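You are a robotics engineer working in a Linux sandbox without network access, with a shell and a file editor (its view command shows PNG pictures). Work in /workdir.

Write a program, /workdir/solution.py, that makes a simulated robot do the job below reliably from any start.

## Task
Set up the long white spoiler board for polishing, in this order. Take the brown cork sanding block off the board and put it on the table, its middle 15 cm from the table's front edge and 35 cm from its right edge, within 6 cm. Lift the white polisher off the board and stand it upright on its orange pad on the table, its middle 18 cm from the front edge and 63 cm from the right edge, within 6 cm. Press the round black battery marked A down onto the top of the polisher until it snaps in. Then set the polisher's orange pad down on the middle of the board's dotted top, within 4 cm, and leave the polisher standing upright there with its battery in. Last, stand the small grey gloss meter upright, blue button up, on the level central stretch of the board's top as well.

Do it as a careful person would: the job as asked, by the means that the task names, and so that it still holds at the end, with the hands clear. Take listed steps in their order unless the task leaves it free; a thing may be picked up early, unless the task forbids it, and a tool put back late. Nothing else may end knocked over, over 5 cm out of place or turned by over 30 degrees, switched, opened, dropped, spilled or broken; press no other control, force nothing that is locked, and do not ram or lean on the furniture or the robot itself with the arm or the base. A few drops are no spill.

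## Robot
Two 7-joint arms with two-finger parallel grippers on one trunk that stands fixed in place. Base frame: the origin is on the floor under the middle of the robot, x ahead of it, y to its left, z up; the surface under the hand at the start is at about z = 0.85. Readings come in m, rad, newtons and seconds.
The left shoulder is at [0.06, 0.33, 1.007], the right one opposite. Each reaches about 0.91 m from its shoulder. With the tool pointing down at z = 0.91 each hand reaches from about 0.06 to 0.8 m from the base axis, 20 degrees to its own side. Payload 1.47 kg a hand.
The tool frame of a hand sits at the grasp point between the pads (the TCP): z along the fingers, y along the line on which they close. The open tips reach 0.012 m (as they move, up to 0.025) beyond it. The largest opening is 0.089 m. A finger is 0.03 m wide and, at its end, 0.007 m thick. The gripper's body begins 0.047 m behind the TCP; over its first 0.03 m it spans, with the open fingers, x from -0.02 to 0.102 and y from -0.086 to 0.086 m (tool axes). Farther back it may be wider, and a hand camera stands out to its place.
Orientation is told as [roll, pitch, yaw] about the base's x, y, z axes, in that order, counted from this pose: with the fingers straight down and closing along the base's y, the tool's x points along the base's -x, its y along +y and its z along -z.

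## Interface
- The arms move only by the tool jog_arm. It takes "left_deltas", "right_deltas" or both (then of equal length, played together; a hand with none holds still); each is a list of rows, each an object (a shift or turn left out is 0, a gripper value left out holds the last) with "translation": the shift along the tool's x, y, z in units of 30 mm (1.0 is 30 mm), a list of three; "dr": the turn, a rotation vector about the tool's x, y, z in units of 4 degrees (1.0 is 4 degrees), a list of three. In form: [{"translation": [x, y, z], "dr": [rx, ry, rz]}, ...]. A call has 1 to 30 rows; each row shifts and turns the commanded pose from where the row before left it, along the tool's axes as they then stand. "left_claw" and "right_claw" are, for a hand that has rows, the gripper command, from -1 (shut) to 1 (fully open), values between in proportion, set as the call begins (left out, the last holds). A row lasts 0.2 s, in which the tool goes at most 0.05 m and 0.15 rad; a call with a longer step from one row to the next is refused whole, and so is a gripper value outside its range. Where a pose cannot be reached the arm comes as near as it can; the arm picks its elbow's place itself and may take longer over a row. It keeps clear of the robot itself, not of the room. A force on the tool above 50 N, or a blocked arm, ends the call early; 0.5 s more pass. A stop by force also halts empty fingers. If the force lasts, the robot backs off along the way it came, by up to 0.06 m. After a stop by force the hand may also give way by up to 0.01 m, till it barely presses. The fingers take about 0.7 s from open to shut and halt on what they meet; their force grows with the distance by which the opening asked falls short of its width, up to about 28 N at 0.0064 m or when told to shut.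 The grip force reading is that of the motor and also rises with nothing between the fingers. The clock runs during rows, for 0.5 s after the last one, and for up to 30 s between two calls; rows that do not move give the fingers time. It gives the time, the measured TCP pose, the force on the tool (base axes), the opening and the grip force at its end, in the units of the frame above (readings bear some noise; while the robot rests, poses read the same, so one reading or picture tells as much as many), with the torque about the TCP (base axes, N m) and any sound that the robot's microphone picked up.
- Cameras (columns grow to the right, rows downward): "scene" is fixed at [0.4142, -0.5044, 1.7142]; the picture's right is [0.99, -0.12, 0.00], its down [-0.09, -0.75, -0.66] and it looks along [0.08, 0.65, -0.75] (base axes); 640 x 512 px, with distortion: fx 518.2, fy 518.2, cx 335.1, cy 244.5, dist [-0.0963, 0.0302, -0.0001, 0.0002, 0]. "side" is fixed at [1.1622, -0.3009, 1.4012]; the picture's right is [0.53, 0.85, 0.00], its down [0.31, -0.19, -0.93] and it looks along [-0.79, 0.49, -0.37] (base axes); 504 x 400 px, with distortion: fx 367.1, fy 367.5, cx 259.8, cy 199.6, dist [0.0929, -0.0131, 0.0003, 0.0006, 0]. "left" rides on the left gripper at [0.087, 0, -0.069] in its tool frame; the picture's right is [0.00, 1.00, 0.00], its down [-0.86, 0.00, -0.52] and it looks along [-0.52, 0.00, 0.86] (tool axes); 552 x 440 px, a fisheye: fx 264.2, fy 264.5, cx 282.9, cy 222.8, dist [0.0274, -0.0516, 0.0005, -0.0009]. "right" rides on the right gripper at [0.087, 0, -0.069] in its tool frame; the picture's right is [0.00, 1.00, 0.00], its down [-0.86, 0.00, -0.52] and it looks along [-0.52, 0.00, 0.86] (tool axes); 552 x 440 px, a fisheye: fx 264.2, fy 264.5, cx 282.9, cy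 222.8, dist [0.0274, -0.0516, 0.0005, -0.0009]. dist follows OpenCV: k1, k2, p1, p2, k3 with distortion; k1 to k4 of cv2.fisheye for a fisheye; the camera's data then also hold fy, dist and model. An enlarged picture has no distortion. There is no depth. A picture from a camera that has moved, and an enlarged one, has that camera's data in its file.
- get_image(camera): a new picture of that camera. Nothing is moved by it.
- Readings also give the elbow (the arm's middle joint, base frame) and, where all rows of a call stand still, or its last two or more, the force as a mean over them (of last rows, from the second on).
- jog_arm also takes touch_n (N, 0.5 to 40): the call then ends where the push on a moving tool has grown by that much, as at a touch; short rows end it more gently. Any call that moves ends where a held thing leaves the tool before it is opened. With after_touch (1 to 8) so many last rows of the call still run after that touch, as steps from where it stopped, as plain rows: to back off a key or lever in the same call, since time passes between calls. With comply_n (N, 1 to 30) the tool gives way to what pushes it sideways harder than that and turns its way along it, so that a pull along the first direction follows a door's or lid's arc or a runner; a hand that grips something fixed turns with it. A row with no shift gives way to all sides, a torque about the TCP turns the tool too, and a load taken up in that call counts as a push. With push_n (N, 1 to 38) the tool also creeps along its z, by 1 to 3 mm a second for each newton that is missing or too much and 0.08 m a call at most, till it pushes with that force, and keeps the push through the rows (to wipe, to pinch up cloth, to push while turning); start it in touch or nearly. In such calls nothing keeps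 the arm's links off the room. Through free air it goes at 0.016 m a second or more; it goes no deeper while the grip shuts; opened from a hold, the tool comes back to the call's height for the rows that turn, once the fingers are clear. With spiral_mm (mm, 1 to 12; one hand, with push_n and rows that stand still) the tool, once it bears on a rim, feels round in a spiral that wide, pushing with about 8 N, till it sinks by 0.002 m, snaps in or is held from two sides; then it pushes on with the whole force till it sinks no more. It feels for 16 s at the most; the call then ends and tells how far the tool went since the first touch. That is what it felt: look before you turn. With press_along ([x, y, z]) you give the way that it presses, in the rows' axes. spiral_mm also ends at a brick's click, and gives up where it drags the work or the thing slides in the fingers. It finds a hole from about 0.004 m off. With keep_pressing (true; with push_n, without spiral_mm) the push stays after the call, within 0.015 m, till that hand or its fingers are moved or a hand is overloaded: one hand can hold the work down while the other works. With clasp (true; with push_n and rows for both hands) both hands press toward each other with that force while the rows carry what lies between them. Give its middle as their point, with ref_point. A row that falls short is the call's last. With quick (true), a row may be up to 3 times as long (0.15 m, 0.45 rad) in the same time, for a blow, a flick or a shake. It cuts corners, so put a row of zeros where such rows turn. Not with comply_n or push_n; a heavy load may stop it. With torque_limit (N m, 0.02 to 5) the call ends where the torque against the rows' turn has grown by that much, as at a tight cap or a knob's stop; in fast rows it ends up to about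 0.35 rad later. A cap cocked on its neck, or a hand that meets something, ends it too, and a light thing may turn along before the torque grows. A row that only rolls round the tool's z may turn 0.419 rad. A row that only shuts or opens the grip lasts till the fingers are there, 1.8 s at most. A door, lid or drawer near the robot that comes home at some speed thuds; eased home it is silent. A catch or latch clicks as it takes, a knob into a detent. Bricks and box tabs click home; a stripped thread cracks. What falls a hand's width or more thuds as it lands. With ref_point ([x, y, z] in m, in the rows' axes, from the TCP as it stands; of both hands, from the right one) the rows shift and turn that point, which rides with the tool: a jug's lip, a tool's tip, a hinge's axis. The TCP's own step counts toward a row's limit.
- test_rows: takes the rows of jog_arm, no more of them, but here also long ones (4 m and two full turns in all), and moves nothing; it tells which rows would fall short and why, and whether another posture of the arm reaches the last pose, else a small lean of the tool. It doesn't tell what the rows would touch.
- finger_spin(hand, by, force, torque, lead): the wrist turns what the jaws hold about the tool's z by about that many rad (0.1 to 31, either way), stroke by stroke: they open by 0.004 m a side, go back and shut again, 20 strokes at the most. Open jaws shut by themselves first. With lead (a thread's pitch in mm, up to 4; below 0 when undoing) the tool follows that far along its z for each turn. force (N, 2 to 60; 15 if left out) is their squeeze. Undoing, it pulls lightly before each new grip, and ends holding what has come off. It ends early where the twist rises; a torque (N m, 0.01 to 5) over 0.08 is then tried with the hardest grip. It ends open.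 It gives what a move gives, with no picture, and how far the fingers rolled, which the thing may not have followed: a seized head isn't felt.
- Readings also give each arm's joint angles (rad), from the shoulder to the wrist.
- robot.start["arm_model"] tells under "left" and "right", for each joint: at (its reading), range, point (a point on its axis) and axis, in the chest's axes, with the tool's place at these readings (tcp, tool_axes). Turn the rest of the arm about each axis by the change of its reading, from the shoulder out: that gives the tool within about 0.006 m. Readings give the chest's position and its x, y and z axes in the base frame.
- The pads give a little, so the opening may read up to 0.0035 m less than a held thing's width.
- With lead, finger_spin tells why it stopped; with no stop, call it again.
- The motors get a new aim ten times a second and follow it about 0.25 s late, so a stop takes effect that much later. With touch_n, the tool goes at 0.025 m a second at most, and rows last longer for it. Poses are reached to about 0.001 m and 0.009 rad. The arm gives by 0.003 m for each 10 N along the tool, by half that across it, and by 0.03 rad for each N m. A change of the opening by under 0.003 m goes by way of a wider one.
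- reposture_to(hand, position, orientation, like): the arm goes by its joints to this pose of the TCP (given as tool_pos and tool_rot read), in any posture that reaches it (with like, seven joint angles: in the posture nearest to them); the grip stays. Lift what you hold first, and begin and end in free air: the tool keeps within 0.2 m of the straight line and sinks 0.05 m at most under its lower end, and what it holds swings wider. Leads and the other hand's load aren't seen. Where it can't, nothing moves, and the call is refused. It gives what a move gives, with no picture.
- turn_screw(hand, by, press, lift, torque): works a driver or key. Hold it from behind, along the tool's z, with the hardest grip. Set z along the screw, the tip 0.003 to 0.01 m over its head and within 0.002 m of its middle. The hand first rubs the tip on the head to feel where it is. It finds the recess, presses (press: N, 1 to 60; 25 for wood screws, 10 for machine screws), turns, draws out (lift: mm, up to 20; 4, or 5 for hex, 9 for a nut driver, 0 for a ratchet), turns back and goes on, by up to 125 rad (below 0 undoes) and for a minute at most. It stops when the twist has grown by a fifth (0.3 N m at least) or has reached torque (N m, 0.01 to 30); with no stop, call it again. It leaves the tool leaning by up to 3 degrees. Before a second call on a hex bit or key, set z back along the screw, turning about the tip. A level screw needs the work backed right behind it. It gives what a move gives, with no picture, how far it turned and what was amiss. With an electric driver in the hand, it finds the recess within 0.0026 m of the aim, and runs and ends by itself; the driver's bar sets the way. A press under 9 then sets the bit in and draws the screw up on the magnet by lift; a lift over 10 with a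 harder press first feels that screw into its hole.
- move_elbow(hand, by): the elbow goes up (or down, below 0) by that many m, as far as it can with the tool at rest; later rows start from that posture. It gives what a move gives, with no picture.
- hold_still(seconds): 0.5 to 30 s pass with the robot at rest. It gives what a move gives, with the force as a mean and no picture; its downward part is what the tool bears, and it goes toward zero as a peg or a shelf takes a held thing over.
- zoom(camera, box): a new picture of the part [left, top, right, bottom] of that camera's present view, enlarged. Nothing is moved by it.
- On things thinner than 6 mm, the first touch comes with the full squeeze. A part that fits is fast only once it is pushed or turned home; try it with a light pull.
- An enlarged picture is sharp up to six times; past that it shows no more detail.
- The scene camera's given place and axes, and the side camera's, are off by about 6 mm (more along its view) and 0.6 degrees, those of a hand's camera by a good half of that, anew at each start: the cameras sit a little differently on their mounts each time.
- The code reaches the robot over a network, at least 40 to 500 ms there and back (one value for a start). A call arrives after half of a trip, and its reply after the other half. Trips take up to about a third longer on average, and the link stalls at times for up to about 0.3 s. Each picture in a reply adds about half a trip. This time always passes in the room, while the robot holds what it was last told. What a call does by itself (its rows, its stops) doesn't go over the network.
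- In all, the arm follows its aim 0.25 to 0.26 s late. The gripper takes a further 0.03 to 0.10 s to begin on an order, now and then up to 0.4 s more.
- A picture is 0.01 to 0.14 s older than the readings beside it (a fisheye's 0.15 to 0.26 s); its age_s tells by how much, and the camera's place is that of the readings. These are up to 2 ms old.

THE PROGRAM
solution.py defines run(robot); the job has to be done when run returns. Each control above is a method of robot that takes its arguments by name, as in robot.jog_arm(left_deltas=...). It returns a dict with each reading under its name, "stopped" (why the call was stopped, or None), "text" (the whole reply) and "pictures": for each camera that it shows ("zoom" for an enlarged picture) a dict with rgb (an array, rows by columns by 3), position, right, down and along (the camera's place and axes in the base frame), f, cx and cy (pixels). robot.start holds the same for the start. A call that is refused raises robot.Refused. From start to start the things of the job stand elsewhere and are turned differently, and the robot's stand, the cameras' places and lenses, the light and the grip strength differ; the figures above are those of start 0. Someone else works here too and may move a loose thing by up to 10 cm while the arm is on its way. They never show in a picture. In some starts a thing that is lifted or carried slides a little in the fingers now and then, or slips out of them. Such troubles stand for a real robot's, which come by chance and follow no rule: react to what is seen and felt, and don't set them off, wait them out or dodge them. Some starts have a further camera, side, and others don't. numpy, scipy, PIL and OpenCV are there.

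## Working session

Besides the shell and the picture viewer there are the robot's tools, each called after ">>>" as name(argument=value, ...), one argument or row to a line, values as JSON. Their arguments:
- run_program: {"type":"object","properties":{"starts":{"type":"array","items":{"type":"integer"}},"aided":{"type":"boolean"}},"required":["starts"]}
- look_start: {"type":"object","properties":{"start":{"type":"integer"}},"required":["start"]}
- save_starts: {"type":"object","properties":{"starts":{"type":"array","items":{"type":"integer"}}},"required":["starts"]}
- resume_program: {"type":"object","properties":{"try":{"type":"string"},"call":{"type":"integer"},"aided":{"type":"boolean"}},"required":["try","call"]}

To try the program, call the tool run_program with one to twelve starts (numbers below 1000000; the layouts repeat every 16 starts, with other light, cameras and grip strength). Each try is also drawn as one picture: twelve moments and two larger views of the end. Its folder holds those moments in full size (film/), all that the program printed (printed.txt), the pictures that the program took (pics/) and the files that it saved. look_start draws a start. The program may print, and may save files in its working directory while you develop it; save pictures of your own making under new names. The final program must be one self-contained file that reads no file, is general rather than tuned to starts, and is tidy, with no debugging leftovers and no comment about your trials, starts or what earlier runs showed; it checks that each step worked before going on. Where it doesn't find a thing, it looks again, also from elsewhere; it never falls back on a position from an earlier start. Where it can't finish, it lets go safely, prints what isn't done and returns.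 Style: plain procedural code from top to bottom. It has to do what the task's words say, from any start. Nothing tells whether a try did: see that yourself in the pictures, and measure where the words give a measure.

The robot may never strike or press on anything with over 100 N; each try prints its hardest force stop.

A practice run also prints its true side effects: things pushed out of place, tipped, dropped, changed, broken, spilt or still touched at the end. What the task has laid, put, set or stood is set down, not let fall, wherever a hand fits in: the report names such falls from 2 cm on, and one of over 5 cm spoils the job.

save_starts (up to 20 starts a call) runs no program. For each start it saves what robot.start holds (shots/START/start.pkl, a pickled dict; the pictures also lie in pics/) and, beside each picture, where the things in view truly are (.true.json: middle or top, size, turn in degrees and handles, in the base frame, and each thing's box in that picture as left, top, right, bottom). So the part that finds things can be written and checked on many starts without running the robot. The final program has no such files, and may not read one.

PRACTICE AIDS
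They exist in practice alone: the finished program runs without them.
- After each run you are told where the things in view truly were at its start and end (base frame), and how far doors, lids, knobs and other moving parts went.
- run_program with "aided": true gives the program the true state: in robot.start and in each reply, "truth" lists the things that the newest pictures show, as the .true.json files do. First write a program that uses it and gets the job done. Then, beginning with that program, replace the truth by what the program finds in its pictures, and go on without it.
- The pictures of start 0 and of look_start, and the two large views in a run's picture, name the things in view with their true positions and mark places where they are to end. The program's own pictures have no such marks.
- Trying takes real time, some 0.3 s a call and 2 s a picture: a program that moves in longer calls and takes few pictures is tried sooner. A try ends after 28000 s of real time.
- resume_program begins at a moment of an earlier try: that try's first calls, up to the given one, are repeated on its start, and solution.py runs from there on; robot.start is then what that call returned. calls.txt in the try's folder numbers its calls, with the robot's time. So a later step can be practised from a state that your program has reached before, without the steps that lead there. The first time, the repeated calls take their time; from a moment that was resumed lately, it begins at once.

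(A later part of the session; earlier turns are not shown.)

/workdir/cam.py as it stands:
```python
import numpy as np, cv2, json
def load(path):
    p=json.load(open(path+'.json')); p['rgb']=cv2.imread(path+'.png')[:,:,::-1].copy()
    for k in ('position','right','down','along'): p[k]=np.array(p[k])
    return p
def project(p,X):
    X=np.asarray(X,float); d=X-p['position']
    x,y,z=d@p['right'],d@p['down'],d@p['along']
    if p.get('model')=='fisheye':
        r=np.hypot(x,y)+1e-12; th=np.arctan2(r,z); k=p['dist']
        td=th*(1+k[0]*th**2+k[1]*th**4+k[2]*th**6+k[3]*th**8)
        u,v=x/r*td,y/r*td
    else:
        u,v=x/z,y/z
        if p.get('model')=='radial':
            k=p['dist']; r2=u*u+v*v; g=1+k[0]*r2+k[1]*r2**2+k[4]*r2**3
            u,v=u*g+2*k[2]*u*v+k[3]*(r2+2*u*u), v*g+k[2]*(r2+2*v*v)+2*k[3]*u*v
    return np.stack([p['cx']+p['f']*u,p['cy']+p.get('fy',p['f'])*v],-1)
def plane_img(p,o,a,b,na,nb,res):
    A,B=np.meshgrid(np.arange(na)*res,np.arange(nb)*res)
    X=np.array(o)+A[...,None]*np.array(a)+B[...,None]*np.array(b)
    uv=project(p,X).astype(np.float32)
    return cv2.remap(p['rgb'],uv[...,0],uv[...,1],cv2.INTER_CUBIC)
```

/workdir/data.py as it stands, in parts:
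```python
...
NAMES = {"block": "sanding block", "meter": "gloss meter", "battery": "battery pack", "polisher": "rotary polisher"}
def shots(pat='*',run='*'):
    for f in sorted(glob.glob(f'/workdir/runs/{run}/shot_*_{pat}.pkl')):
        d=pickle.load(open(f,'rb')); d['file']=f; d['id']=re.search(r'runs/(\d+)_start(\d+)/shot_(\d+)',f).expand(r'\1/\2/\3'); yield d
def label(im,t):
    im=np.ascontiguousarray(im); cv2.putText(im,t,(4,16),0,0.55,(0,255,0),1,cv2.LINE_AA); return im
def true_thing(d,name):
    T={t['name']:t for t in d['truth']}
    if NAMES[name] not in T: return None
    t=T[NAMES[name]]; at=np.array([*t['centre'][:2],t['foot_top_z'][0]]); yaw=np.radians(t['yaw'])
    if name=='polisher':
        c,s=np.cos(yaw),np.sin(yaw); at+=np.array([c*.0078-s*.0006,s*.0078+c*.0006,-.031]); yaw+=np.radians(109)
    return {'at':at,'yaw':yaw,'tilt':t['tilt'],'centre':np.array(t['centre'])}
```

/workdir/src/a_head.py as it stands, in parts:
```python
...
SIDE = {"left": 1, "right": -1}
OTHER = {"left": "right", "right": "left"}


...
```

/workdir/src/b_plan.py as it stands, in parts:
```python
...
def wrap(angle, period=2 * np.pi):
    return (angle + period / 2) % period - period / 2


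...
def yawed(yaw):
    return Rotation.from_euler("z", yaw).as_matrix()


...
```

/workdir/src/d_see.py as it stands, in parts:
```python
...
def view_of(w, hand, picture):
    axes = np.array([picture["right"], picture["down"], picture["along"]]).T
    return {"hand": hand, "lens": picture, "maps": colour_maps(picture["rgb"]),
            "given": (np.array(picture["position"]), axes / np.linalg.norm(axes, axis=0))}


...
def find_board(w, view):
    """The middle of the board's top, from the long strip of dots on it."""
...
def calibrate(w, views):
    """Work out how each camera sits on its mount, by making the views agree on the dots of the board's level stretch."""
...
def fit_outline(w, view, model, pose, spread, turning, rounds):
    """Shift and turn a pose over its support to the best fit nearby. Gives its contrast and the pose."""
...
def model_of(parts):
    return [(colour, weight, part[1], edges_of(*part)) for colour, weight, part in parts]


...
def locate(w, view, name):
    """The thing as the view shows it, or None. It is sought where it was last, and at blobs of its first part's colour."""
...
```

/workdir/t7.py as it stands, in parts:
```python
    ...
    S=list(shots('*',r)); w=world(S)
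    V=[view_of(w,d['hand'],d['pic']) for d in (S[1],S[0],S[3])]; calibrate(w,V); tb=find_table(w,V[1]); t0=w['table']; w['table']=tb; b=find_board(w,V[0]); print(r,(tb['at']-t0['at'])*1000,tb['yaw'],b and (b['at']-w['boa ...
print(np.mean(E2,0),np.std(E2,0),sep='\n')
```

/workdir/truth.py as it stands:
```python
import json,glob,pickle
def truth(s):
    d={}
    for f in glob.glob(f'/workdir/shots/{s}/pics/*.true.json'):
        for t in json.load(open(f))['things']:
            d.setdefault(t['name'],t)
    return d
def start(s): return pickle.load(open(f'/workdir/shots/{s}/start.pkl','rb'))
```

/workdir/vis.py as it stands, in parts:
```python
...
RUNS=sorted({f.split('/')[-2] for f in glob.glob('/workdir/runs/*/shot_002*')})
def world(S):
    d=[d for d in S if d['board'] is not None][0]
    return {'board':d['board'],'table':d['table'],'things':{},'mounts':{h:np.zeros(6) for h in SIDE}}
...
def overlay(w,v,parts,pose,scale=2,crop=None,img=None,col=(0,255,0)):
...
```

```bash
cd /workdir; cat src/d_see.py; cat vis.py data.py t5.py
```

```text
# ---------------------------------------------------------------- seeing

def ramp(values, low, high):
    return np.clip((values - low) / (high - low), 0, 1)


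def colour_maps(rgb):
    """How much each pixel looks like each material, with the table taken as white."""
    logs = np.log(cv2.GaussianBlur(rgb.astype(np.float32), (0, 0), 0.7) + 10)
    light, peak = logs.mean(axis=2), rgb.max(axis=2)
    usable = (peak > 30) & (peak < 250)
    tones = logs - np.median(logs[usable & (light >= np.median(light[usable]))], axis=0)
    red, yellow = tones[..., 0] - tones[..., 1], tones[..., 1] - tones[..., 2]
    return {"light": tones.mean(axis=2),
            "cork": ramp(red + yellow, 0.08, 0.36) * ramp(yellow, 0.75, 0.55) * ramp(red, 0.6, 0.4),
            "orange": ramp(yellow, 0.2, 0.7),
            "black": ramp(np.exp(tones.max(axis=2)), 1.0, 0.35) * (peak > 0),
            "grey": 2 * ramp(yellow, -0.03, 0.09) * ramp(yellow, 0.25, 0.14),
            "blue": ramp(-red - yellow, 0.12, 0.5)}


def view_of(w, hand, picture):
    axes = np.array([picture["right"], picture["down"], picture["along"]]).T
    return {"hand": hand, "lens": picture, "maps": colour_maps(picture["rgb"]),
            "given": (np.array(picture["position"]), axes / np.linalg.norm(axes, axis=0))}


def camera_of(view, error):
    """The camera's place and axes, put right by the error (shift and turn) of its mount."""
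    place, axes = view["given"]
    return place + axes @ error[:3], axes @ Rotation.from_rotvec(error[3:]).as_matrix()


def look_up(w, view, colour, points):
    """A colour map's values at a table of points; not a number outside the fisheye's picture."""
    place, axes = camera_of(view, w["mounts"][view["hand"]])
    lens, local = view["lens"], (points - place) @ axes
    off_axis = np.hypot(local[..., 0], local[..., 1]) + 1e-9
    angle = np.arctan2(off_axis, local[..., 2])
    scale = angle * np.polyval([*lens["dist"][::-1], 1], angle ** 2) / off_axis
    columns = np.where(angle < FIELD_OF_VIEW, lens["cx"] + lens["f"] * scale * local[..., 0], -10)
    rows = lens["cy"] + lens["fy"] * scale * local[..., 1]
    return cv2.remap(view["maps"][colour], columns.astype(np.float32), rows.astype(np.float32),
                     cv2.INTER_LINEAR, borderValue=np.nan)


def level_grid(xs, ys, z):
    return np.stack(np.broadcast_arrays(xs[:, None], ys, z), axis=-1)


def smoothed(image, sigma):
    """A blur that leaves out what is not in view."""
    seen = np.isfinite(image).astype(np.float32)
    return cv2.GaussianBlur(np.nan_to_num(image), (0, 0), sigma) / (cv2.GaussianBlur(seen, (0, 0), sigma) + 1e-3)


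def peaks_of(image, spacing, least):
    """Rows and columns of an image's local peaks, highest first."""
    rows, columns = np.nonzero((image >= cv2.dilate(image, np.ones((spacing, spacing)))) & (image > least))
    order = np.argsort(-image[rows, columns])
    return rows[order], columns[order]


def find_table(w, view):
    """The table's front right corner and its yaw, from the steps in brightness at its two edges."""
    def edge(origin, across, along, span):
        offsets = np.arange(0, 0.6, 0.002)
        points = origin + offsets[:, None, None] * across + np.arange(*span, 0.005)[:, None] * along
        light = np.minimum(look_up(w, view, "light", points), 0)
        steps = np.clip(np.nan_to_num(light[4:] - light[:-4]), 0, 0.3) * (light[4:] > -0.6)
        beyond = np.nan_to_num(light[np.minimum(np.arange(4, len(light)) + 12, len(light) - 1)], nan=-1) > -0.6
        strength = (steps * beyond).mean(axis=1) / 0.3
        return strength.max(), origin + across * offsets[2 + np.argmax(strength)]

    found = []
    for yaw in np.radians(np.arange(-12, 12.1, 0.5)):
        ahead, left = heading(yaw), heading(yaw + np.pi / 2)
        front, point = edge(TABLE_Z * UP, ahead, left, (-0.35, 0.15))
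        side, corner = edge(point - 0.85 * left, left, ahead, (0.02, 0.22))
        found.append((2 * front + side, min(front, side), corner, yaw))
    _, weaker, corner, yaw = max(found, key=lambda entry: entry[0])
    return {"at": corner, "yaw": yaw, "sure": weaker} if weaker > 0.4 else None


def find_dots(w, view):
    """Small dark spots on white, as points at the height of the board's top."""
    points = level_grid(np.arange(0.4, 1.0, 0.001), np.arange(-0.5, 0.9, 0.001), TABLE_Z + BOARD_HEIGHT)
    light = look_up(w, view, "light", points)
    depth = smoothed(light, 7) - smoothed(light, 2.5)
    around = np.arange(16) * np.pi / 8
    dots = []
    for row, column in zip(*peaks_of(depth[15:-15, 15:-15], 15, 0.04)):
        row, column = row + 15, column + 15
        ring = light[row + np.round(13 * np.cos(around)).astype(int), column + np.round(13 * np.sin(around)).astype(int)]
        if ring.min() > -0.3 and np.ptp(ring) < 1.5 * depth[row, column]:
            patch = np.s_[row - 4:row + 5, column - 4:column + 5]
            weights = np.maximum(depth[patch] - 0.6 * depth[row, column], 0)
            dots.append(np.average(points[patch].reshape(-1, 3), axis=0, weights=weights.ravel()))
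    return np.reshape(dots, (-1, 3))


def find_board(w, view):
    """The middle of the board's top, from the long strip of dots on it."""
    local = (find_dots(w, view) - w["table"]["at"]) @ yawed(w["table"]["yaw"])
    if len(local) < 12:
        return None
    for axis, extent in enumerate((0.145, 0.84)):
        within = np.abs(local[:, axis] - local[:, axis, None] - extent / 2) < extent / 2 + 1e-6
        local = local[within[np.argmax(within.sum(axis=1))]]
    if len(local) < 12 or (np.ptp(local[:, :2], axis=0) < [0.11, 0.75]).any():
        return None
    middle = [np.percentile(local[:, 0], 82) - 0.057, (local[:, 1].min() + local[:, 1].max()) / 2, BOARD_HEIGHT]
    return {"at": w["table"]["at"] + yawed(w["table"]["yaw"]) @ middle, "yaw": w["table"]["yaw"]}


def calibrate(w, views):
    """Work out how each camera sits on its mount, by making the views agree on the dots of the board's level stretch."""
    dots = [find_dots(w, view) for view in views]
    dots = [found[(np.abs((found - w["board"]["at"]) @ yawed(w["board"]["yaw"]))[:, :2] < [0.085, 0.315]).all(axis=1)] for found in dots]
    pairs = [(a, b, *np.nonzero(cdist(dots[a], dots[b]) < 0.022)) for a, b in itertools.combinations(range(len(views)), 2)]

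    def misfit(errors):
        moved = []
        for view, points in zip(views, dots):
            place, axes = camera_of(view, errors[:6] if view["hand"] == "left" else errors[6:])
            rays = (points - view["given"][0]) @ view["given"][1] @ axes.T
            moved.append(place + rays * (points[:, 2:] - place[2]) / rays[:, 2:])
        apart = [(moved[a][i] - moved[b][j])[:, :2].ravel() / 0.0005 for a, b, i, j in pairs]
        return np.concatenate([*apart, errors / np.tile([0.003, 0.003, 0.005, 0.005, 0.005, 0.005], 2)])

    errors = least_squares(misfit, np.zeros(12), loss="soft_l1", f_scale=2, x_scale=0.004).x
    w["mounts"] = {"left": errors[:6], "right": errors[6:]}


def edges_of(length, width, ahead, low, high, covered=""):
    """Points on the edges of an upright box or cylinder, each with its tangent, its faces' normals and its way out.

    An end that another part covers has no face, so only the near half of its rim counts.
    """
    if length == width:
        corners = np.array([width / 2 * heading(a) for a in np.arange(40) * np.pi / 20])
    else:
        corners = np.array([[x * length / 2, y * width / 2, 0] for x, y in ((1, 1), (-1, 1), (-1, -1), (1, -1))])
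    sides = np.roll(corners, -1, axis=0) - corners
    normals = np.cross(sides, UP) / np.linalg.norm(sides, axis=1, keepdims=True)
    edges = []
    for corner, side, normal, before in zip(corners + [ahead, 0, 0], sides, normals, np.roll(normals, 1, axis=0)):
        for z, way, other, bare in ((low, side, -UP, "low" not in covered), (high, side, UP, "high" not in covered),
                                    (low, (high - low) * UP, before, True)):
            count = int(np.linalg.norm(way) / 0.006) + 1
            edges += [[corner + z * UP + way * (i + 0.5) / count, way / count, normal, other * bare, other + normal * bare]
                      for i in range(count)]
    return np.array(edges).transpose(1, 0, 2)


def outline_contrast(w, view, model, poses, band):
    """For poses [x, y, z, yaw] that lie close together: how well the parts' outlines part their colours from the rest."""
    middle = poses.mean(axis=0)
    eye = (view["given"][0] - middle[:3]) @ yawed(middle[3])
    turns = Rotation.from_euler("z", poses[:, 3]).as_matrix().transpose(0, 2, 1)
    total = 0
    for colour, weight, width, edges in model:
        facing = ((edges[0] - eye) * edges[2:4]).sum(axis=2) < 0
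        places, tangents, _, _, ways_out = edges[:, facing[0] != facing[1]]
        distances = np.linalg.norm(places - eye, axis=1, keepdims=True)
        across = np.cross(places - eye, tangents)
        shown = np.linalg.norm(across, axis=1, keepdims=True)
        across *= np.sign((across * ways_out).sum(axis=1, keepdims=True)) / shown
        across *= np.clip(band, 1.5 * distances / view["lens"]["f"], 0.35 * width)
        inside, outside = (look_up(w, view, colour, poses[:, None, :3] + (places + s * across) @ turns) for s in (-1, 1))
        contrast = np.clip(np.nan_to_num(inside - outside), -0.3, 1)
        total += weight * np.average(contrast, axis=1, weights=(shown / distances ** 2)[:, 0])
    return total


def fit_outline(w, view, model, pose, spread, turning, rounds):
    """Shift and turn a pose over its support to the best fit nearby. Gives its contrast and the pose."""
    random = np.random.default_rng(0)
    scatter = np.diag([spread, spread, 0, spread * turning]) ** 2
    for _ in range(rounds):
        poses = random.multivariate_normal(pose, scatter, 150)
        contrast = outline_contrast(w, view, model, poses, 0.7 * np.sqrt(scatter[0, 0] + scatter[1, 1]))
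        best = poses[np.argsort(-contrast)[:15]]
        pose, scatter = best.mean(axis=0), 0.25 * scatter + np.cov(best.T)
    return outline_contrast(w, view, model, pose[None], 0.003 if rounds > 3 else 0.007)[0], pose


def model_of(parts):
    return [(colour, weight, part[1], edges_of(*part)) for colour, weight, part in parts]


def support_under(w, points):
    """The height that a thing at these points would rest at; not a number off the table."""
    on_table = (points - w["table"]["at"]) @ yawed(w["table"]["yaw"])
    on_board = (points - w["board"]["at"]) @ yawed(w["board"]["yaw"])
    heights = np.where((on_table[..., :2] > 0).all(axis=-1), TABLE_Z, np.nan)
    over_board = (on_board[..., 0] > board_lip(on_board[..., 1])) & (on_board[..., 0] < 0.085) & (np.abs(on_board[..., 1]) < 0.45)
    return np.where(over_board, w["board"]["at"][2], heights)


def locate(w, view, name):
    """The thing as the view shows it, or None. It is sought where it was last, and at blobs of its first part's colour."""
    colour, _, (length, width, ahead, low, high, *_) = PARTS[name][0]
    model, last = model_of(PARTS[name]), w["things"].get(name)
    turning = 0 if SIZES[name][0] == SIZES[name][1] else 20
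    blobs = []
    for z in (TABLE_Z, w["board"]["at"][2]):
        points = level_grid(np.arange(0.15, 0.9, 0.004), np.arange(-0.6, 0.8, 0.004), z + (low + 3 * high) / 4)
        image = look_up(w, view, colour, points)
        blob = (smoothed(image, width / 0.016) - smoothed(image, length / 0.005)) * (support_under(w, points) == z)
        blobs += [(blob[i, j], *points[i, j, :2], z) for i, j in zip(*peaks_of(blob.astype(np.float32), 11, 0.1))]
    seeds = [np.array([*(place - ahead * heading(yaw)), yaw]) for _, *place in sorted(blobs, reverse=True)[:4]
             for yaw in (np.arange(16) * np.pi / 8 if turning else [0])]
    rough = sorted((fit_outline(w, view, model, seed, min(0.02, width / 4), turning, 2) for seed in seeds), key=lambda fit: -fit[0])
    poses = [pose for _, pose in rough[:3]] + ([np.array([*last["at"], last["yaw"]])] if last else [])
    fits = [fit_outline(w, view, model, pose, 0.006, turning, 9) for pose in poses]
    contrast, pose = max(fits, key=lambda fit: fit[0], default=(0, None))
    if contrast < LEAST_CONTRAST[name]:
        return None
    return {"at": pose[:3], "yaw": pose[3], "size": SIZES[name], "contrast": contrast}

from data import *
exec(open('/workdir/src/a_head.py').read()+open('/workdir/src/b_plan.py').read()+open('/workdir/src/d_see.py').read())
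np.set_printoptions(precision=2,suppress=True,linewidth=170)
import os,time
RUNS=sorted({f.split('/')[-2] for f in glob.glob('/workdir/runs/*/shot_002*')})
def world(S):
    d=[d for d in S if d['board'] is not None][0]
    return {'board':d['board'],'table':d['table'],'things':{},'mounts':{h:np.zeros(6) for h in SIDE}}
from cam import project
GOLD=pickle.load(open('/workdir/gold.pkl','rb'))[0]
def overlay(w,v,parts,pose,scale=2,crop=None,img=None,col=(0,255,0)):
    place,axes=camera_of(v,w['mounts'][v['hand']]); p={**v['lens'],'position':place,'right':axes[:,0],'down':axes[:,1],'along':axes[:,2]}
    im=cv2.resize(np.ascontiguousarray(v['lens']['rgb'][:,:,::-1]),None,fx=scale,fy=scale,interpolation=cv2.INTER_CUBIC) if img is None else img
    eye=(place-pose[:3])@yawed(pose[3]); U=[]
    for colour,weight,width,(P,T,A,B,L) in model_of(parts):
        r=P-eye; rim=((r*A).sum(1)<0)!=((r*B).sum(1)<0)
        uv=(project(p,pose[:3]+P[rim]@yawed(pose[3]).T)+.5)*scale-.5; U.append(uv)
        for u in uv: cv2.circle(im,(int(u[0]*16),int(u[1]*16)),16,col,-1,cv2.LINE_AA,4)
    if crop:
        U=np.vstack(U); c=((U.min(0)+U.max(0))/2).astype(int); im=cv2.getRectSubPix(im,crop,(float(c[0]),float(c[1])))
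    return im
import glob,pickle,numpy as np,cv2,re
NAMES = {"block": "sanding block", "meter": "gloss meter", "battery": "battery pack", "polisher": "rotary polisher"}
def shots(pat='*',run='*'):
    for f in sorted(glob.glob(f'/workdir/runs/{run}/shot_*_{pat}.pkl')):
        d=pickle.load(open(f,'rb')); d['file']=f; d['id']=re.search(r'runs/(\d+)_start(\d+)/shot_(\d+)',f).expand(r'\1/\2/\3'); yield d
def label(im,t):
    im=np.ascontiguousarray(im); cv2.putText(im,t,(4,16),0,0.55,(0,255,0),1,cv2.LINE_AA); return im
def true_thing(d,name):
    T={t['name']:t for t in d['truth']}
    if NAMES[name] not in T: return None
    t=T[NAMES[name]]; at=np.array([*t['centre'][:2],t['foot_top_z'][0]]); yaw=np.radians(t['yaw'])
    if name=='polisher':
        c,s=np.cos(yaw),np.sin(yaw); at+=np.array([c*.0078-s*.0006,s*.0078+c*.0006,-.031]); yaw+=np.radians(109)
    return {'at':at,'yaw':yaw,'tilt':t['tilt'],'centre':np.array(t['centre'])}
from vis import *
import sys
from multiprocessing import Pool
def one(r):
    S=list(shots('*',r)); w=world(S); out=[]
    V=[view_of(w,d['hand'],d['pic']) for d in (S[1],S[0],S[3])]
    find_board(w,V); cal=w['mounts']
    for d in S:
        kind=d['tag'].split()[0]
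        if kind not in('survey','close','placed','lost'): continue
        v=view_of(w,d['hand'],d['pic'])
        for n in (NAMES if kind=='survey' else [d['tag'].split()[1]]):
            th=true_thing(d,n)
            w['things']={} if kind=='survey' or th is None else {n:{'at':th['at']+[.005,-.005,0],'yaw':th['yaw']+.1}}
            if w['things']: w['things'][n]['at'][2]=.85 if th['at'][2]<.9 else .96
            row=[]
            for m in({h:np.zeros(6) for h in SIDE},cal):
                w['mounts']=m; t=time.time(); f=locate(w,v,n); t=time.time()-t
                if f is None or th is None: row+=[np.nan]*3+[0 if f is None else f['contrast']]; continue
                row+=[*((f['at']-th['at'])[:2]*1000),0 if n in('battery','polisher') else np.degrees(wrap(f['yaw']-th['yaw'],np.pi if n=='block' else 2*np.pi)),f['contrast']]
            out.append((kind+(d['hand'][0] if kind=='survey' else ''),n,d['id'],row,t))
    return out
if __name__=='__main__':
    R=sum(Pool(2).map(one,RUNS),[]); pickle.dump(R,open('t5.pkl','wb'))
    for k in sorted({r[:2] for r in R}):
        rows=[r for r in R if r[:2]==k]; A=np.array([r[3] for r in rows]); ok=np.hypot(A[:,4],A[:,5])<20
        print(k,len(A),'ok',ok.sum(),'raw rms',np.sqrt(np.nanmedian(A[ok,:3]**2,0))*1.48,'cal mean',A[ok,4:7].mean(0),'sd',A[ok,4:7].std(0),'max',abs(A[ok,4:7]).max(0) if ok.any() else '','con',np.percentile(A[ok,7],[0,50]) if ok.any() else '','bad con',np.sort(A[~ok,7])[::-1][:5],'t%.1f'%np.mean([r[4] for r in rows]))
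```

```bash
cd /workdir; python - <<'E'
import re
s=open('src/a_head.py').read()
i=s.index('\n\nFIELD_OF_VIEW')
s=s[:i]
add='''CAMERA_PLACE = np.array([0.087, 0.0, -0.069])
FIELD_OF_VIEW = 1.04

# What is looked for: colour, weight, and (length, width, ahead of the middle, low, high, covered ends).
PARTS = {"block": [("cork", 1.0, (0.1096, 0.0615, 0, 0.0045, 0.0272))],
         "battery": [("black", 1.0, (0.0746, 0.0746, 0, 0.005, 0.0253))],
         "polisher": [("orange", 0.4, (0.072, 0.072, 0, 0.002, 0.035, "high")),
                      ("black", 0.4, (0.073, 0.073, 0, 0.03, 0.0677, "low high")),
                      ("black", 0.2, (0.073, 0.073, 0, 0.174, 0.202, "low"))],
         "meter": [("blue", 0.4, (0.015, 0.015, 0.028, 0.0667, 0.0723)),
                   ("grey", 0.6, (0.1127, 0.036, 0, 0.006, 0.0645))]}
LEAST_CONTRAST = {"block": 0.01, "battery": 0.01, "polisher": 0.01, "meter": 0.01}
'''
s=s.replace('OTHER = {"left": "right", "right": "left"}\n','OTHER = {"left": "right", "right": "left"}\n'+add)
open('src/a_head.py','w').write(s+'\n\n')
t=open('t5.py').read().replace('find_board(w,V)','calibrate(w,V)')
open('t5.py','w').write(t)
E
tail -20 src/a_head.py; time OMP_NUM_THREADS=1 python t5.py
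```

```text
SIDE = {"left": 1, "right": -1}
OTHER = {"left": "right", "right": "left"}
CAMERA_PLACE = np.array([0.087, 0.0, -0.069])
FIELD_OF_VIEW = 1.04

# What is looked for: colour, weight, and (length, width, ahead of the middle, low, high, covered ends).
PARTS = {"block": [("cork", 1.0, (0.1096, 0.0615, 0, 0.0045, 0.0272))],
         "battery": [("black", 1.0, (0.0746, 0.0746, 0, 0.005, 0.0253))],
         "polisher": [("orange", 0.4, (0.072, 0.072, 0, 0.002, 0.035, "high")),
                      ("black", 0.4, (0.073, 0.073, 0, 0.03, 0.0677, "low high")),
                      ("black", 0.2, (0.073, 0.073, 0, 0.174, 0.202, "low"))],
         "meter": [("blue", 0.4, (0.015, 0.015, 0.028, 0.0667, 0.0723)),
                   ("grey", 0.6, (0.1127, 0.036, 0, 0.006, 0.0645))]}
LEAST_CONTRAST = {"block": 0.01, "battery": 0.01, "polisher": 0.01, "meter": 0.01}


class Unfinished(Exception):
    """A step cannot be completed."""


('close', 'battery') 22 ok 22 raw rms [2.07 4.25 0.  ] cal mean [-0.37 -0.32  0.  ] sd [0.75 0.52 0.  ] max [2.24 1.42 0.  ] con [0.61 0.64] bad con [] t0.2
('close', 'block') 22 ok 22 raw rms [2.7  1.84 0.39] cal mean [-0.35 -0.44 -0.03] sd [0.76 0.76 0.29] max [1.85 1.64 0.61] con [0.96 1.  ] bad con [] t1.0
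('close', 'meter') 12 ok 12 raw rms [5.08 2.85 0.48] cal mean [-0.36 -1.53 -0.04] sd [1.22 2.1  0.38] max [2.3  5.35 0.7 ] con [0.75 0.93] bad con [] t1.0
('close', 'polisher') 30 ok 30 raw rms [7.62 2.51 0.  ] cal mean [-0.84  0.89  0.  ] sd [1.67 1.18 0.  ] max [5.61 3.32 0.  ] con [0.45 0.7 ] bad con [] t0.5
('lost', 'battery') 3 ok 3 raw rms [3.51 9.28 0.  ] cal mean [ 0.16 -0.35  0.  ] sd [0.91 0.41 0.  ] max [1.13 0.8  0.  ] con [0.62 0.68] bad con [] t0.2
('lost', 'block') 2 ok 1 raw rms [2.88 1.04 0.67] cal mean [-0.66  0.72  0.4 ] sd [0. 0. 0.] max [0.66 0.72 0.4 ] con [1. 1.] bad con [0.44] t0.9
('placed', 'block') 19 ok 19 raw rms [1.97 1.64 0.35] cal mean [-0.23 -0.15 -0.02] sd [0.72 0.8  0.24] max [1.37 1.9  0.45] con [1. 1.] bad con [] t0.6
('placed', 'meter') 12 ok 12 raw rms [1.38 5.21 0.84] cal mean [-0.66 -0.78 -0.31] sd [1.83 1.52 0.49] max [4.74 3.62 1.04] con [0.67 0.76] bad con [] t1.3
('placed', 'polisher') 30 ok 30 raw rms [6.03 2.33 0.  ] cal mean [-1.07  1.03  0.  ] sd [1.41 1.05 0.  ] max [5.17 3.2  0.  ] con [0.55 0.62] bad con [] t0.4
('surveyl', 'battery') 19 ok 17 raw rms [3.71 4.19 0.  ] cal mean [-0.1   0.13  0.  ] sd [0.61 0.43 0.  ] max [2.18 1.   0.  ] con [0.48 0.64] bad con [0.43 0.4 ] t0.2
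('surveyl', 'block') 19 ok 19 raw rms [3.06 4.03 0.85] cal mean [0.67 0.15 0.36] sd [0.93 0.79 0.72] max [3.13 1.96 1.59] con [0.84 0.93] bad con [] t0.9
('surveyl', 'meter') 19 ok 19 raw rms [4.08 8.19 0.92] cal mean [-0.11 -0.11 -0.05] sd [1.2  1.   0.91] max [2.69 2.09 1.45] con [0.58 0.79] bad con [] t1.3
('surveyl', 'polisher') 19 ok 19 raw rms [3.57 5.81 0.  ] cal mean [ 0.43 -0.44  0.  ] sd [0.63 0.87 0.  ] max [1.43 2.06 0.  ] con [0.52 0.61] bad con [] t0.5
('surveyr', 'battery') 19 ok 9 raw rms [4.   8.47 0.  ] cal mean [-0.76 -1.51  0.  ] sd [0.67 0.71 0.  ] max [1.74 2.97 0.  ] con [0.7  0.72] bad con [0.78 0.76 0.73 0.72 0.72] t0.2
('surveyr', 'block') 19 ok 19 raw rms [5.71 6.02 1.21] cal mean [1.91 2.32 0.3 ] sd [1.12 1.09 1.51] max [4.14 4.46 3.08] con [0.73 0.87] bad con [] t0.9
('surveyr', 'meter') 19 ok 18 raw rms [3.88 3.74 0.85] cal mean [-0.1   0.59 -0.16] sd [1.18 1.39 0.6 ] max [2.95 3.78 1.38] con [0.59 0.76] bad con [0.29] t1.4
('surveyr', 'polisher') 19 ok 8 raw rms [2.78 4.6  0.  ] cal mean [0.36 1.02 0.  ] sd [0.82 1.06 0.  ] max [1.73 2.8  0.  ] con [0.26 0.36] bad con [0.27 0.21 0.19 0.18 0.17] t0.4
real	3m47.894s
user	7m17.160s
sys	0m3.141s
```

```bash
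cd /workdir; cat > t11.py <<'E'
from vis import *
R=pickle.load(open('t5.pkl','rb'))
bad=[r for r in R if not np.hypot(r[3][4],r[3][5])<20 and r[1] in('battery','block','meter')]
for r in bad: print(r[:3],np.array(r[3]))
ims=[]
for r in [b for b in bad if b[0]!='surveyr']+[b for b in bad if b[0]=='surveyr'][:3]:
    a,b,c=r[2].split('/'); run=f'{a}_start{b}'
    S=list(shots('*',run)); w=world(S); d=[d for d in S if d['id']==r[2]][0]
    v=view_of(w,d['hand'],d['pic']); f=locate(w,v,r[1])
    im=overlay(w,v,PARTS[r[1]],np.array([*f['at'],f['yaw']]),scale=1)
    ims.append(label(im,r[2]+' '+r[1]))
ims=ims[:6]
cv2.imwrite('m.png',np.vstack([np.hstack(ims[:3]),np.hstack(ims[3:6])]))
E
python t11.py
```

```text
('surveyr', 'battery', '008/103/001') [ nan  nan  nan 0.72  nan  nan  nan 0.72]
('surveyr', 'battery', '008/104/001') [ nan  nan  nan 0.66  nan  nan  nan 0.66]
('surveyr', 'battery', '008/107/001') [ nan  nan  nan 0.63  nan  nan  nan 0.64]
('surveyr', 'meter', '008/98/001') [ 111.42 -263.    146.88    0.29  109.38 -258.88  146.85    0.29]
('surveyr', 'battery', '008/98/001') [ nan  nan  nan 0.72  nan  nan  nan 0.72]
('surveyl', 'battery', '008/99/002') [ -1.7   -2.26   0.     0.41 251.77 397.1    0.     0.4 ]
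('surveyr', 'battery', '009/114/001') [ nan  nan  nan 0.77  nan  nan  nan 0.78]
('surveyr', 'battery', '010/115/001') [ nan  nan  nan 0.69  nan  nan  nan 0.69]
('surveyr', 'battery', '010/116/001') [ nan  nan  nan 0.69  nan  nan  nan 0.69]
('lost', 'block', '010/116/005') [46.03 50.2  -7.53  0.37 32.49 44.92 -3.5   0.44]
('surveyr', 'battery', '010/121/001') [ nan  nan  nan 0.76  nan  nan  nan 0.76]
('surveyr', 'battery', '010/125/001') [ nan  nan  nan 0.69  nan  nan  nan 0.68]
('surveyr', 'battery', '010/126/001') [ nan  nan  nan 0.73  nan  nan  nan 0.73]
('surveyl', 'battery', '010/127/002') [  4.3    5.91   0.     0.42 250.23 400.07   0.     0.43]
```

View /workdir/m.png

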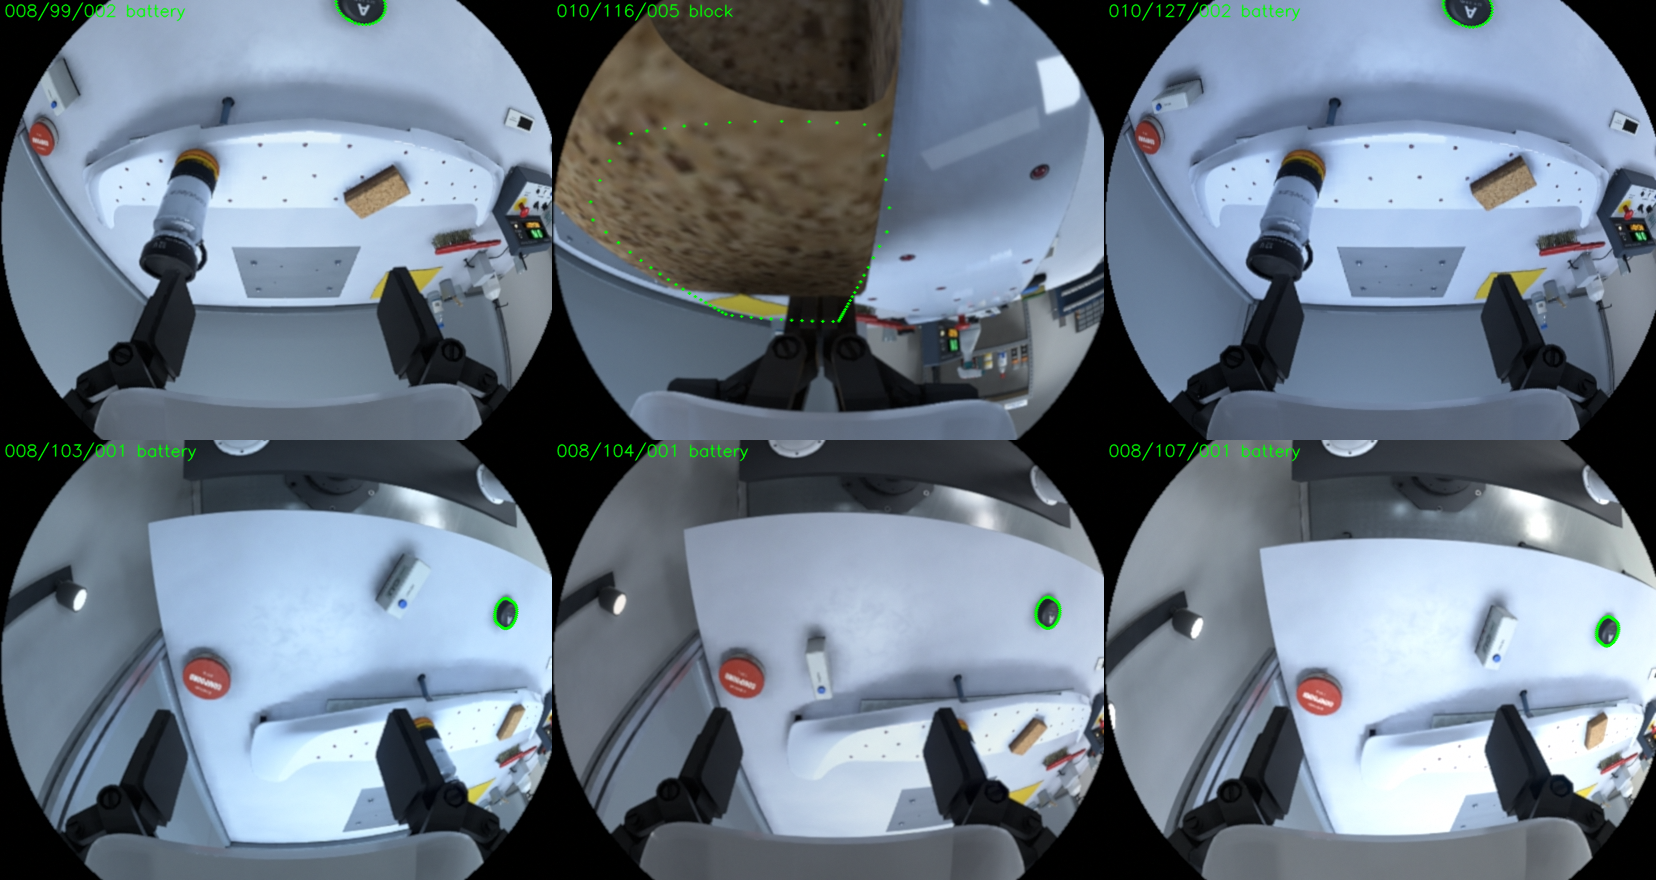

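```bash
cd /workdir; python - <<'E'
import cv2,numpy as np,json
ims=[cv2.imread(f'shots/{s}/pics/000_scene.png') for s in (0,3,5,10)]
cv2.imwrite('m.png',np.vstack([np.hstack(ims[:2]),np.hstack(ims[2:])]))
t=json.load(open('shots/0/pics/000_scene.true.json'))
for x in (t if isinstance(t,list) else t.get('things',t)): print({k:x[k] for k in x if k in('name','centre','top','size','yaw')})
E
cat fake.py
```

```text
{'name': 'sanding block', 'centre': [0.665, 0.26, 0.975], 'size': [0.11, 0.062, 0.03], 'yaw': -49.0}
{'name': 'front table strip', 'top': [0.39, 0.43, 0.85], 'size': [1.88, 0.24], 'yaw': -90.0}
{'name': 'rotary polisher', 'centre': [0.68, 0.011, 1.077], 'size': [0.092, 0.077, 0.17], 'yaw': -121.0}
{'name': 'spoiler top', 'top': [0.705, 0.19, 0.96], 'size': [0.52, 0.124], 'yaw': -90.0}
{'name': 'gloss meter', 'centre': [0.465, -0.032, 0.883], 'size': [0.116, 0.038, 0.066], 'yaw': -18.0}
{'name': 'read button', 'centre': [0.492, -0.041, 0.919]}
{'name': 'battery pack', 'centre': [0.42, 0.27, 0.865], 'size': [0.075, 0.075, 0.031], 'yaw': -90.0}
{'name': 'polisher switch', 'centre': [0.71, -0.016, 1.078]}
{'name': 'speed dial', 'centre': [0.715, 0.009, 1.078]}
"""Kinematic stand-in for the robot (no physics), for planning checks."""
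import numpy as np, json, sys, time, importlib
from scipy.spatial.transform import Rotation as Rot
from truth import truth, start
import solution as S
class Fake:
    class Refused(Exception): pass
    def __init__(s,n):
        s.start=start(n); s.T=truth(n); s.start['truth']=list(s.T.values()); s.now=dict(s.start)
        s.w={'arms':s.start['arm_model'],'now':s.start}; s.held={}; s.calls=0; s.rows=0; s.minm=9
        if 'battery pack' not in s.T:
            b=s.T['spoiler top']['top']; s.T['battery pack']={'name':'battery pack','centre':[b[0]-.285,b[1]+.08,.865],'yaw':-90,'tilt':0,'foot_top_z':[.85,.881]}
    def reply(s):
        r=dict(s.now); r.pop('pictures',0); r['stopped']=None; r['text']=''; r['truth']=list(s.T.values())
        for h in('left','right'): r[h+'_mean force']=[0,0,0]
        return r
    def get_image(s,camera): return s.reply()
    def hold_still(s,seconds): return s.reply()
    def jog_arm(s,**k):
        s.calls+=1
        for h in('left','right'):
            if h+'_deltas' not in k: continue
            pose=np.r_[s.now[h+'_tool_pos'],s.now[h+'_tool_rot']]; p=pose[:3].copy(); R=S.axes_of(pose); q=np.array([s.now[h+'_joint angles']])
            p0,R0=p.copy(),R.copy()
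            if h+'_claw' in k:
                o=(k[h+'_claw']+1)/2*0.089; s.now[h+'_gripper_force']=0; s.held.pop(h,None)
                if o<0.001:
                    n=min(S.NAMES,key=lambda n:np.linalg.norm(np.array(s.T[S.NAMES[n]]['centre'])-p)); o=S.GRIP_WIDTHS[n]; s.held[h]=S.NAMES[n]; s.now[h+'_gripper_force']=25
                s.now[h+'_grip_width']=o
            for row in k[h+'_deltas']:
                s.rows+=1
                t=np.array(row.get('translation',[0,0,0]))*.03; r=np.radians(np.array(row.get('dr',[0,0,0]))*4)
                assert np.linalg.norm(t)<=.05 and np.linalg.norm(r)<=.15,(t,r)
                if 'touch_n' in k and (R@t)[2]<0 and h in s.held and min(abs(s.T[s.held[h]]['foot_top_z'][0]+p[2]-p0[2]-z) for z in(.85,.96,1.045))<0.001: break
                p=p+R@t; R=R@Rot.from_rotvec(r).as_matrix()
                for _ in range(4):
                    pl,tu,P,A=S.arm_chain(s.w,h,q); e=np.r_[p-pl[0],Rot.from_matrix(R@tu[0].T).as_rotvec()]
                    J=np.c_[np.cross(A[0],pl[0]-P[0]),A[0]]; q=q+J@np.linalg.solve(J.T@J+1e-4*np.eye(6),e)
                L=np.array(s.w['arms'][h]['range']); mm=np.minimum(q-L[:,0],L[:,1]-q).min(); s.minm=min(s.minm,mm)
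                if mm<0.03: print('LIMIT',h,q.round(2),p.round(2))
            s.now[h+'_tool_pos']=list(p); s.now[h+'_tool_rot']=list(Rot.from_matrix(R@S.TOOL_DOWN).as_euler('xyz')); s.now[h+'_joint angles']=list(q[0].round(3))
            if h in s.held:
                t=s.T[s.held[h]]; c=p+R@R0.T@(np.array(t['centre'])-p0); dz=c[2]-t['centre'][2]
                t['centre']=list(c); t['foot_top_z']=[z+dz for z in t['foot_top_z']]; t['yaw']+=np.degrees(Rot.from_matrix(R@R0.T).as_euler('xyz')[2])
        return s.reply()
if __name__=='__main__':
    np.set_printoptions(precision=3,suppress=True,linewidth=160)
    for n in map(int,sys.argv[1:]):
        f=Fake(n); t=time.time(); print('==== start',n)
        try: S.run(f)
        except S.Unfinished as e: print('UNFINISHED',e)
        print('calls',f.calls,'rows',f.rows,'cpu %.1f'%(time.time()-t),'min margin %.2f'%f.minm)
```

View /workdir/m.png

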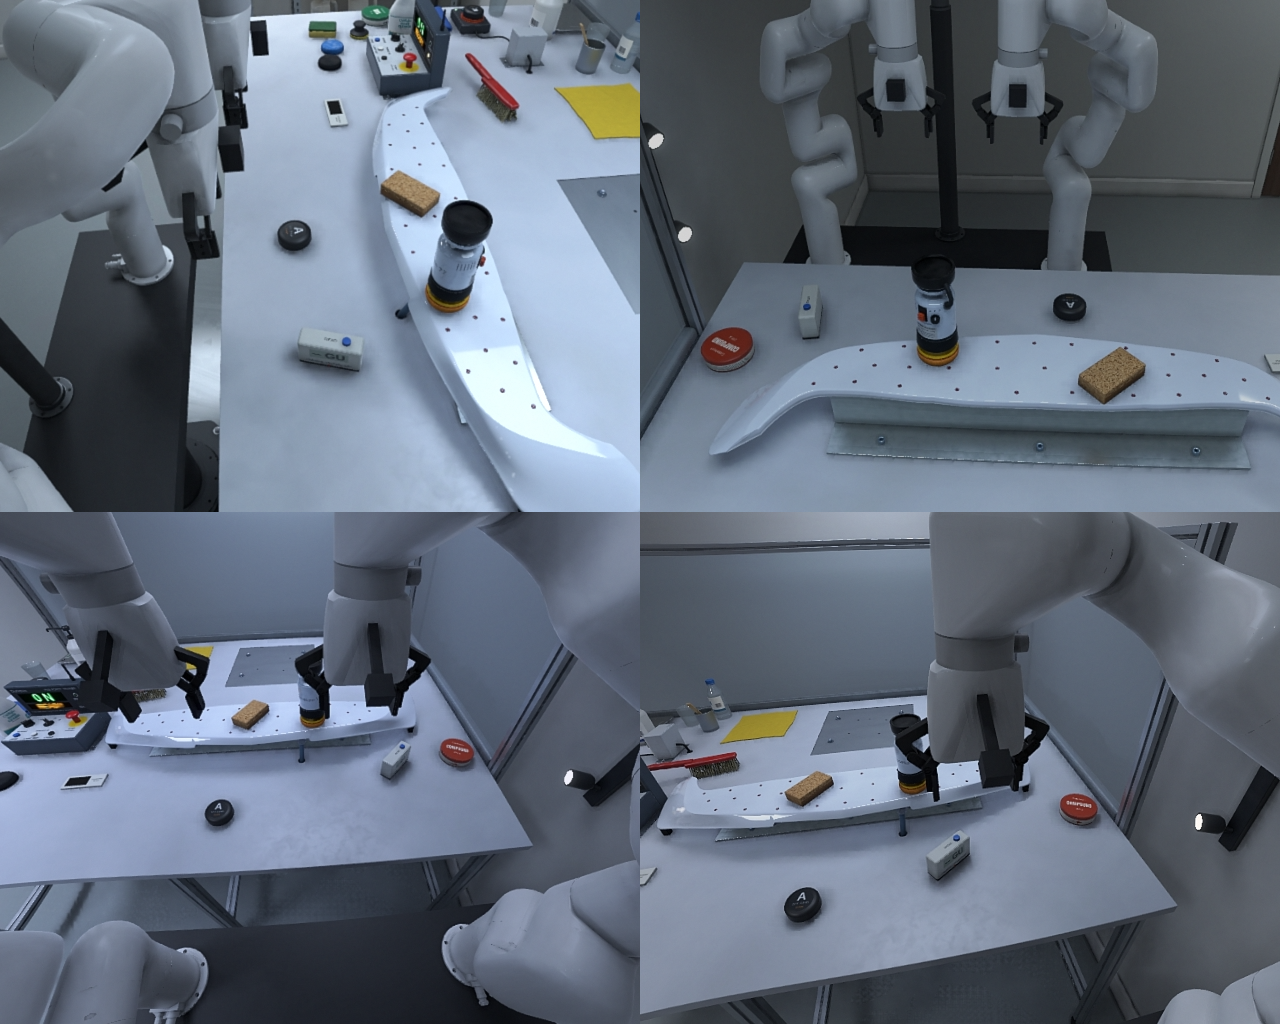

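```bash
cd /workdir; cat > t12.py <<'E'
from vis import *
from multiprocessing import Pool
def one(r):
    S=list(shots('*',r)); w=world(S); out=[]
    V=[view_of(w,d['hand'],d['pic']) for d in (S[1],S[0],S[3])]
    calibrate(w,V)
    for d in S:
        kind=d['tag'].split()[0]
        if kind not in('gripped',): continue
        n=d['tag'].split()[1]
        v=view_of(w,d['hand'],d['pic']); th=true_thing(d,n)
        if th is None: continue
        at=th['at']+[.003,-.003,0]; at[2]=.85 if at[2]<.9 else .96
        turning=0 if n in('battery','polisher') else 20
        c,p=fit_outline(w,v,model_of(PARTS[n]),np.r_[at,th['yaw']+.03],0.006,turning,9)
        yaw=d['now'][d['hand']+'_tool_rot'][2]
        e=(p[:3]-th['at'])@yawed(yaw)*1000
        out.append((n,d['id'],[e[0],e[1],np.degrees(wrap(p[3]-th['yaw'],np.pi))*bool(turning),c]))
    return out
if __name__=='__main__':
    R=sum(Pool(2).map(one,RUNS),[])
    for k in NAMES:
        A=np.array([r[2] for r in R if r[0]==k]); print(k,len(A),'mean',A.mean(0),'sd',A.std(0),'max',abs(A).max(0),'min con',A[:,3].min())
    ims=[label(next(shots(p,'010_start121'))['pic']['rgb'][:,:,::-1],p) for p in('gripped_block','gripped_polisher','gripped_battery','gripped_meter','close_battery','fitted')]
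    cv2.imwrite('m.png',np.vstack([np.hstack(ims[:3]),np.hstack(ims[3:6])]))
E
OMP_NUM_THREADS=1 python t12.py
```

```text
block 20 mean [0.29 0.49 0.01 0.87] sd [0.92 0.66 0.29 0.05] max [2.34 1.79 0.73 0.94] min con 0.7838467286954326
meter 12 mean [-1.58  1.63  1.16  0.63] sd [4.04 3.57 4.   0.22] max [11.27 10.33 13.39  0.94] min con 0.26315997358212173
battery 22 mean [3.38 0.49 0.   0.29] sd [1.75 0.67 0.   0.04] max [6.01 1.73 0.   0.34] min con 0.19782152087380075
polisher 30 mean [-1.17  1.02  0.    0.46] sd [1.46 1.04 0.   0.05] max [4.16 2.86 0.   0.54] min con 0.3176789893600989
```

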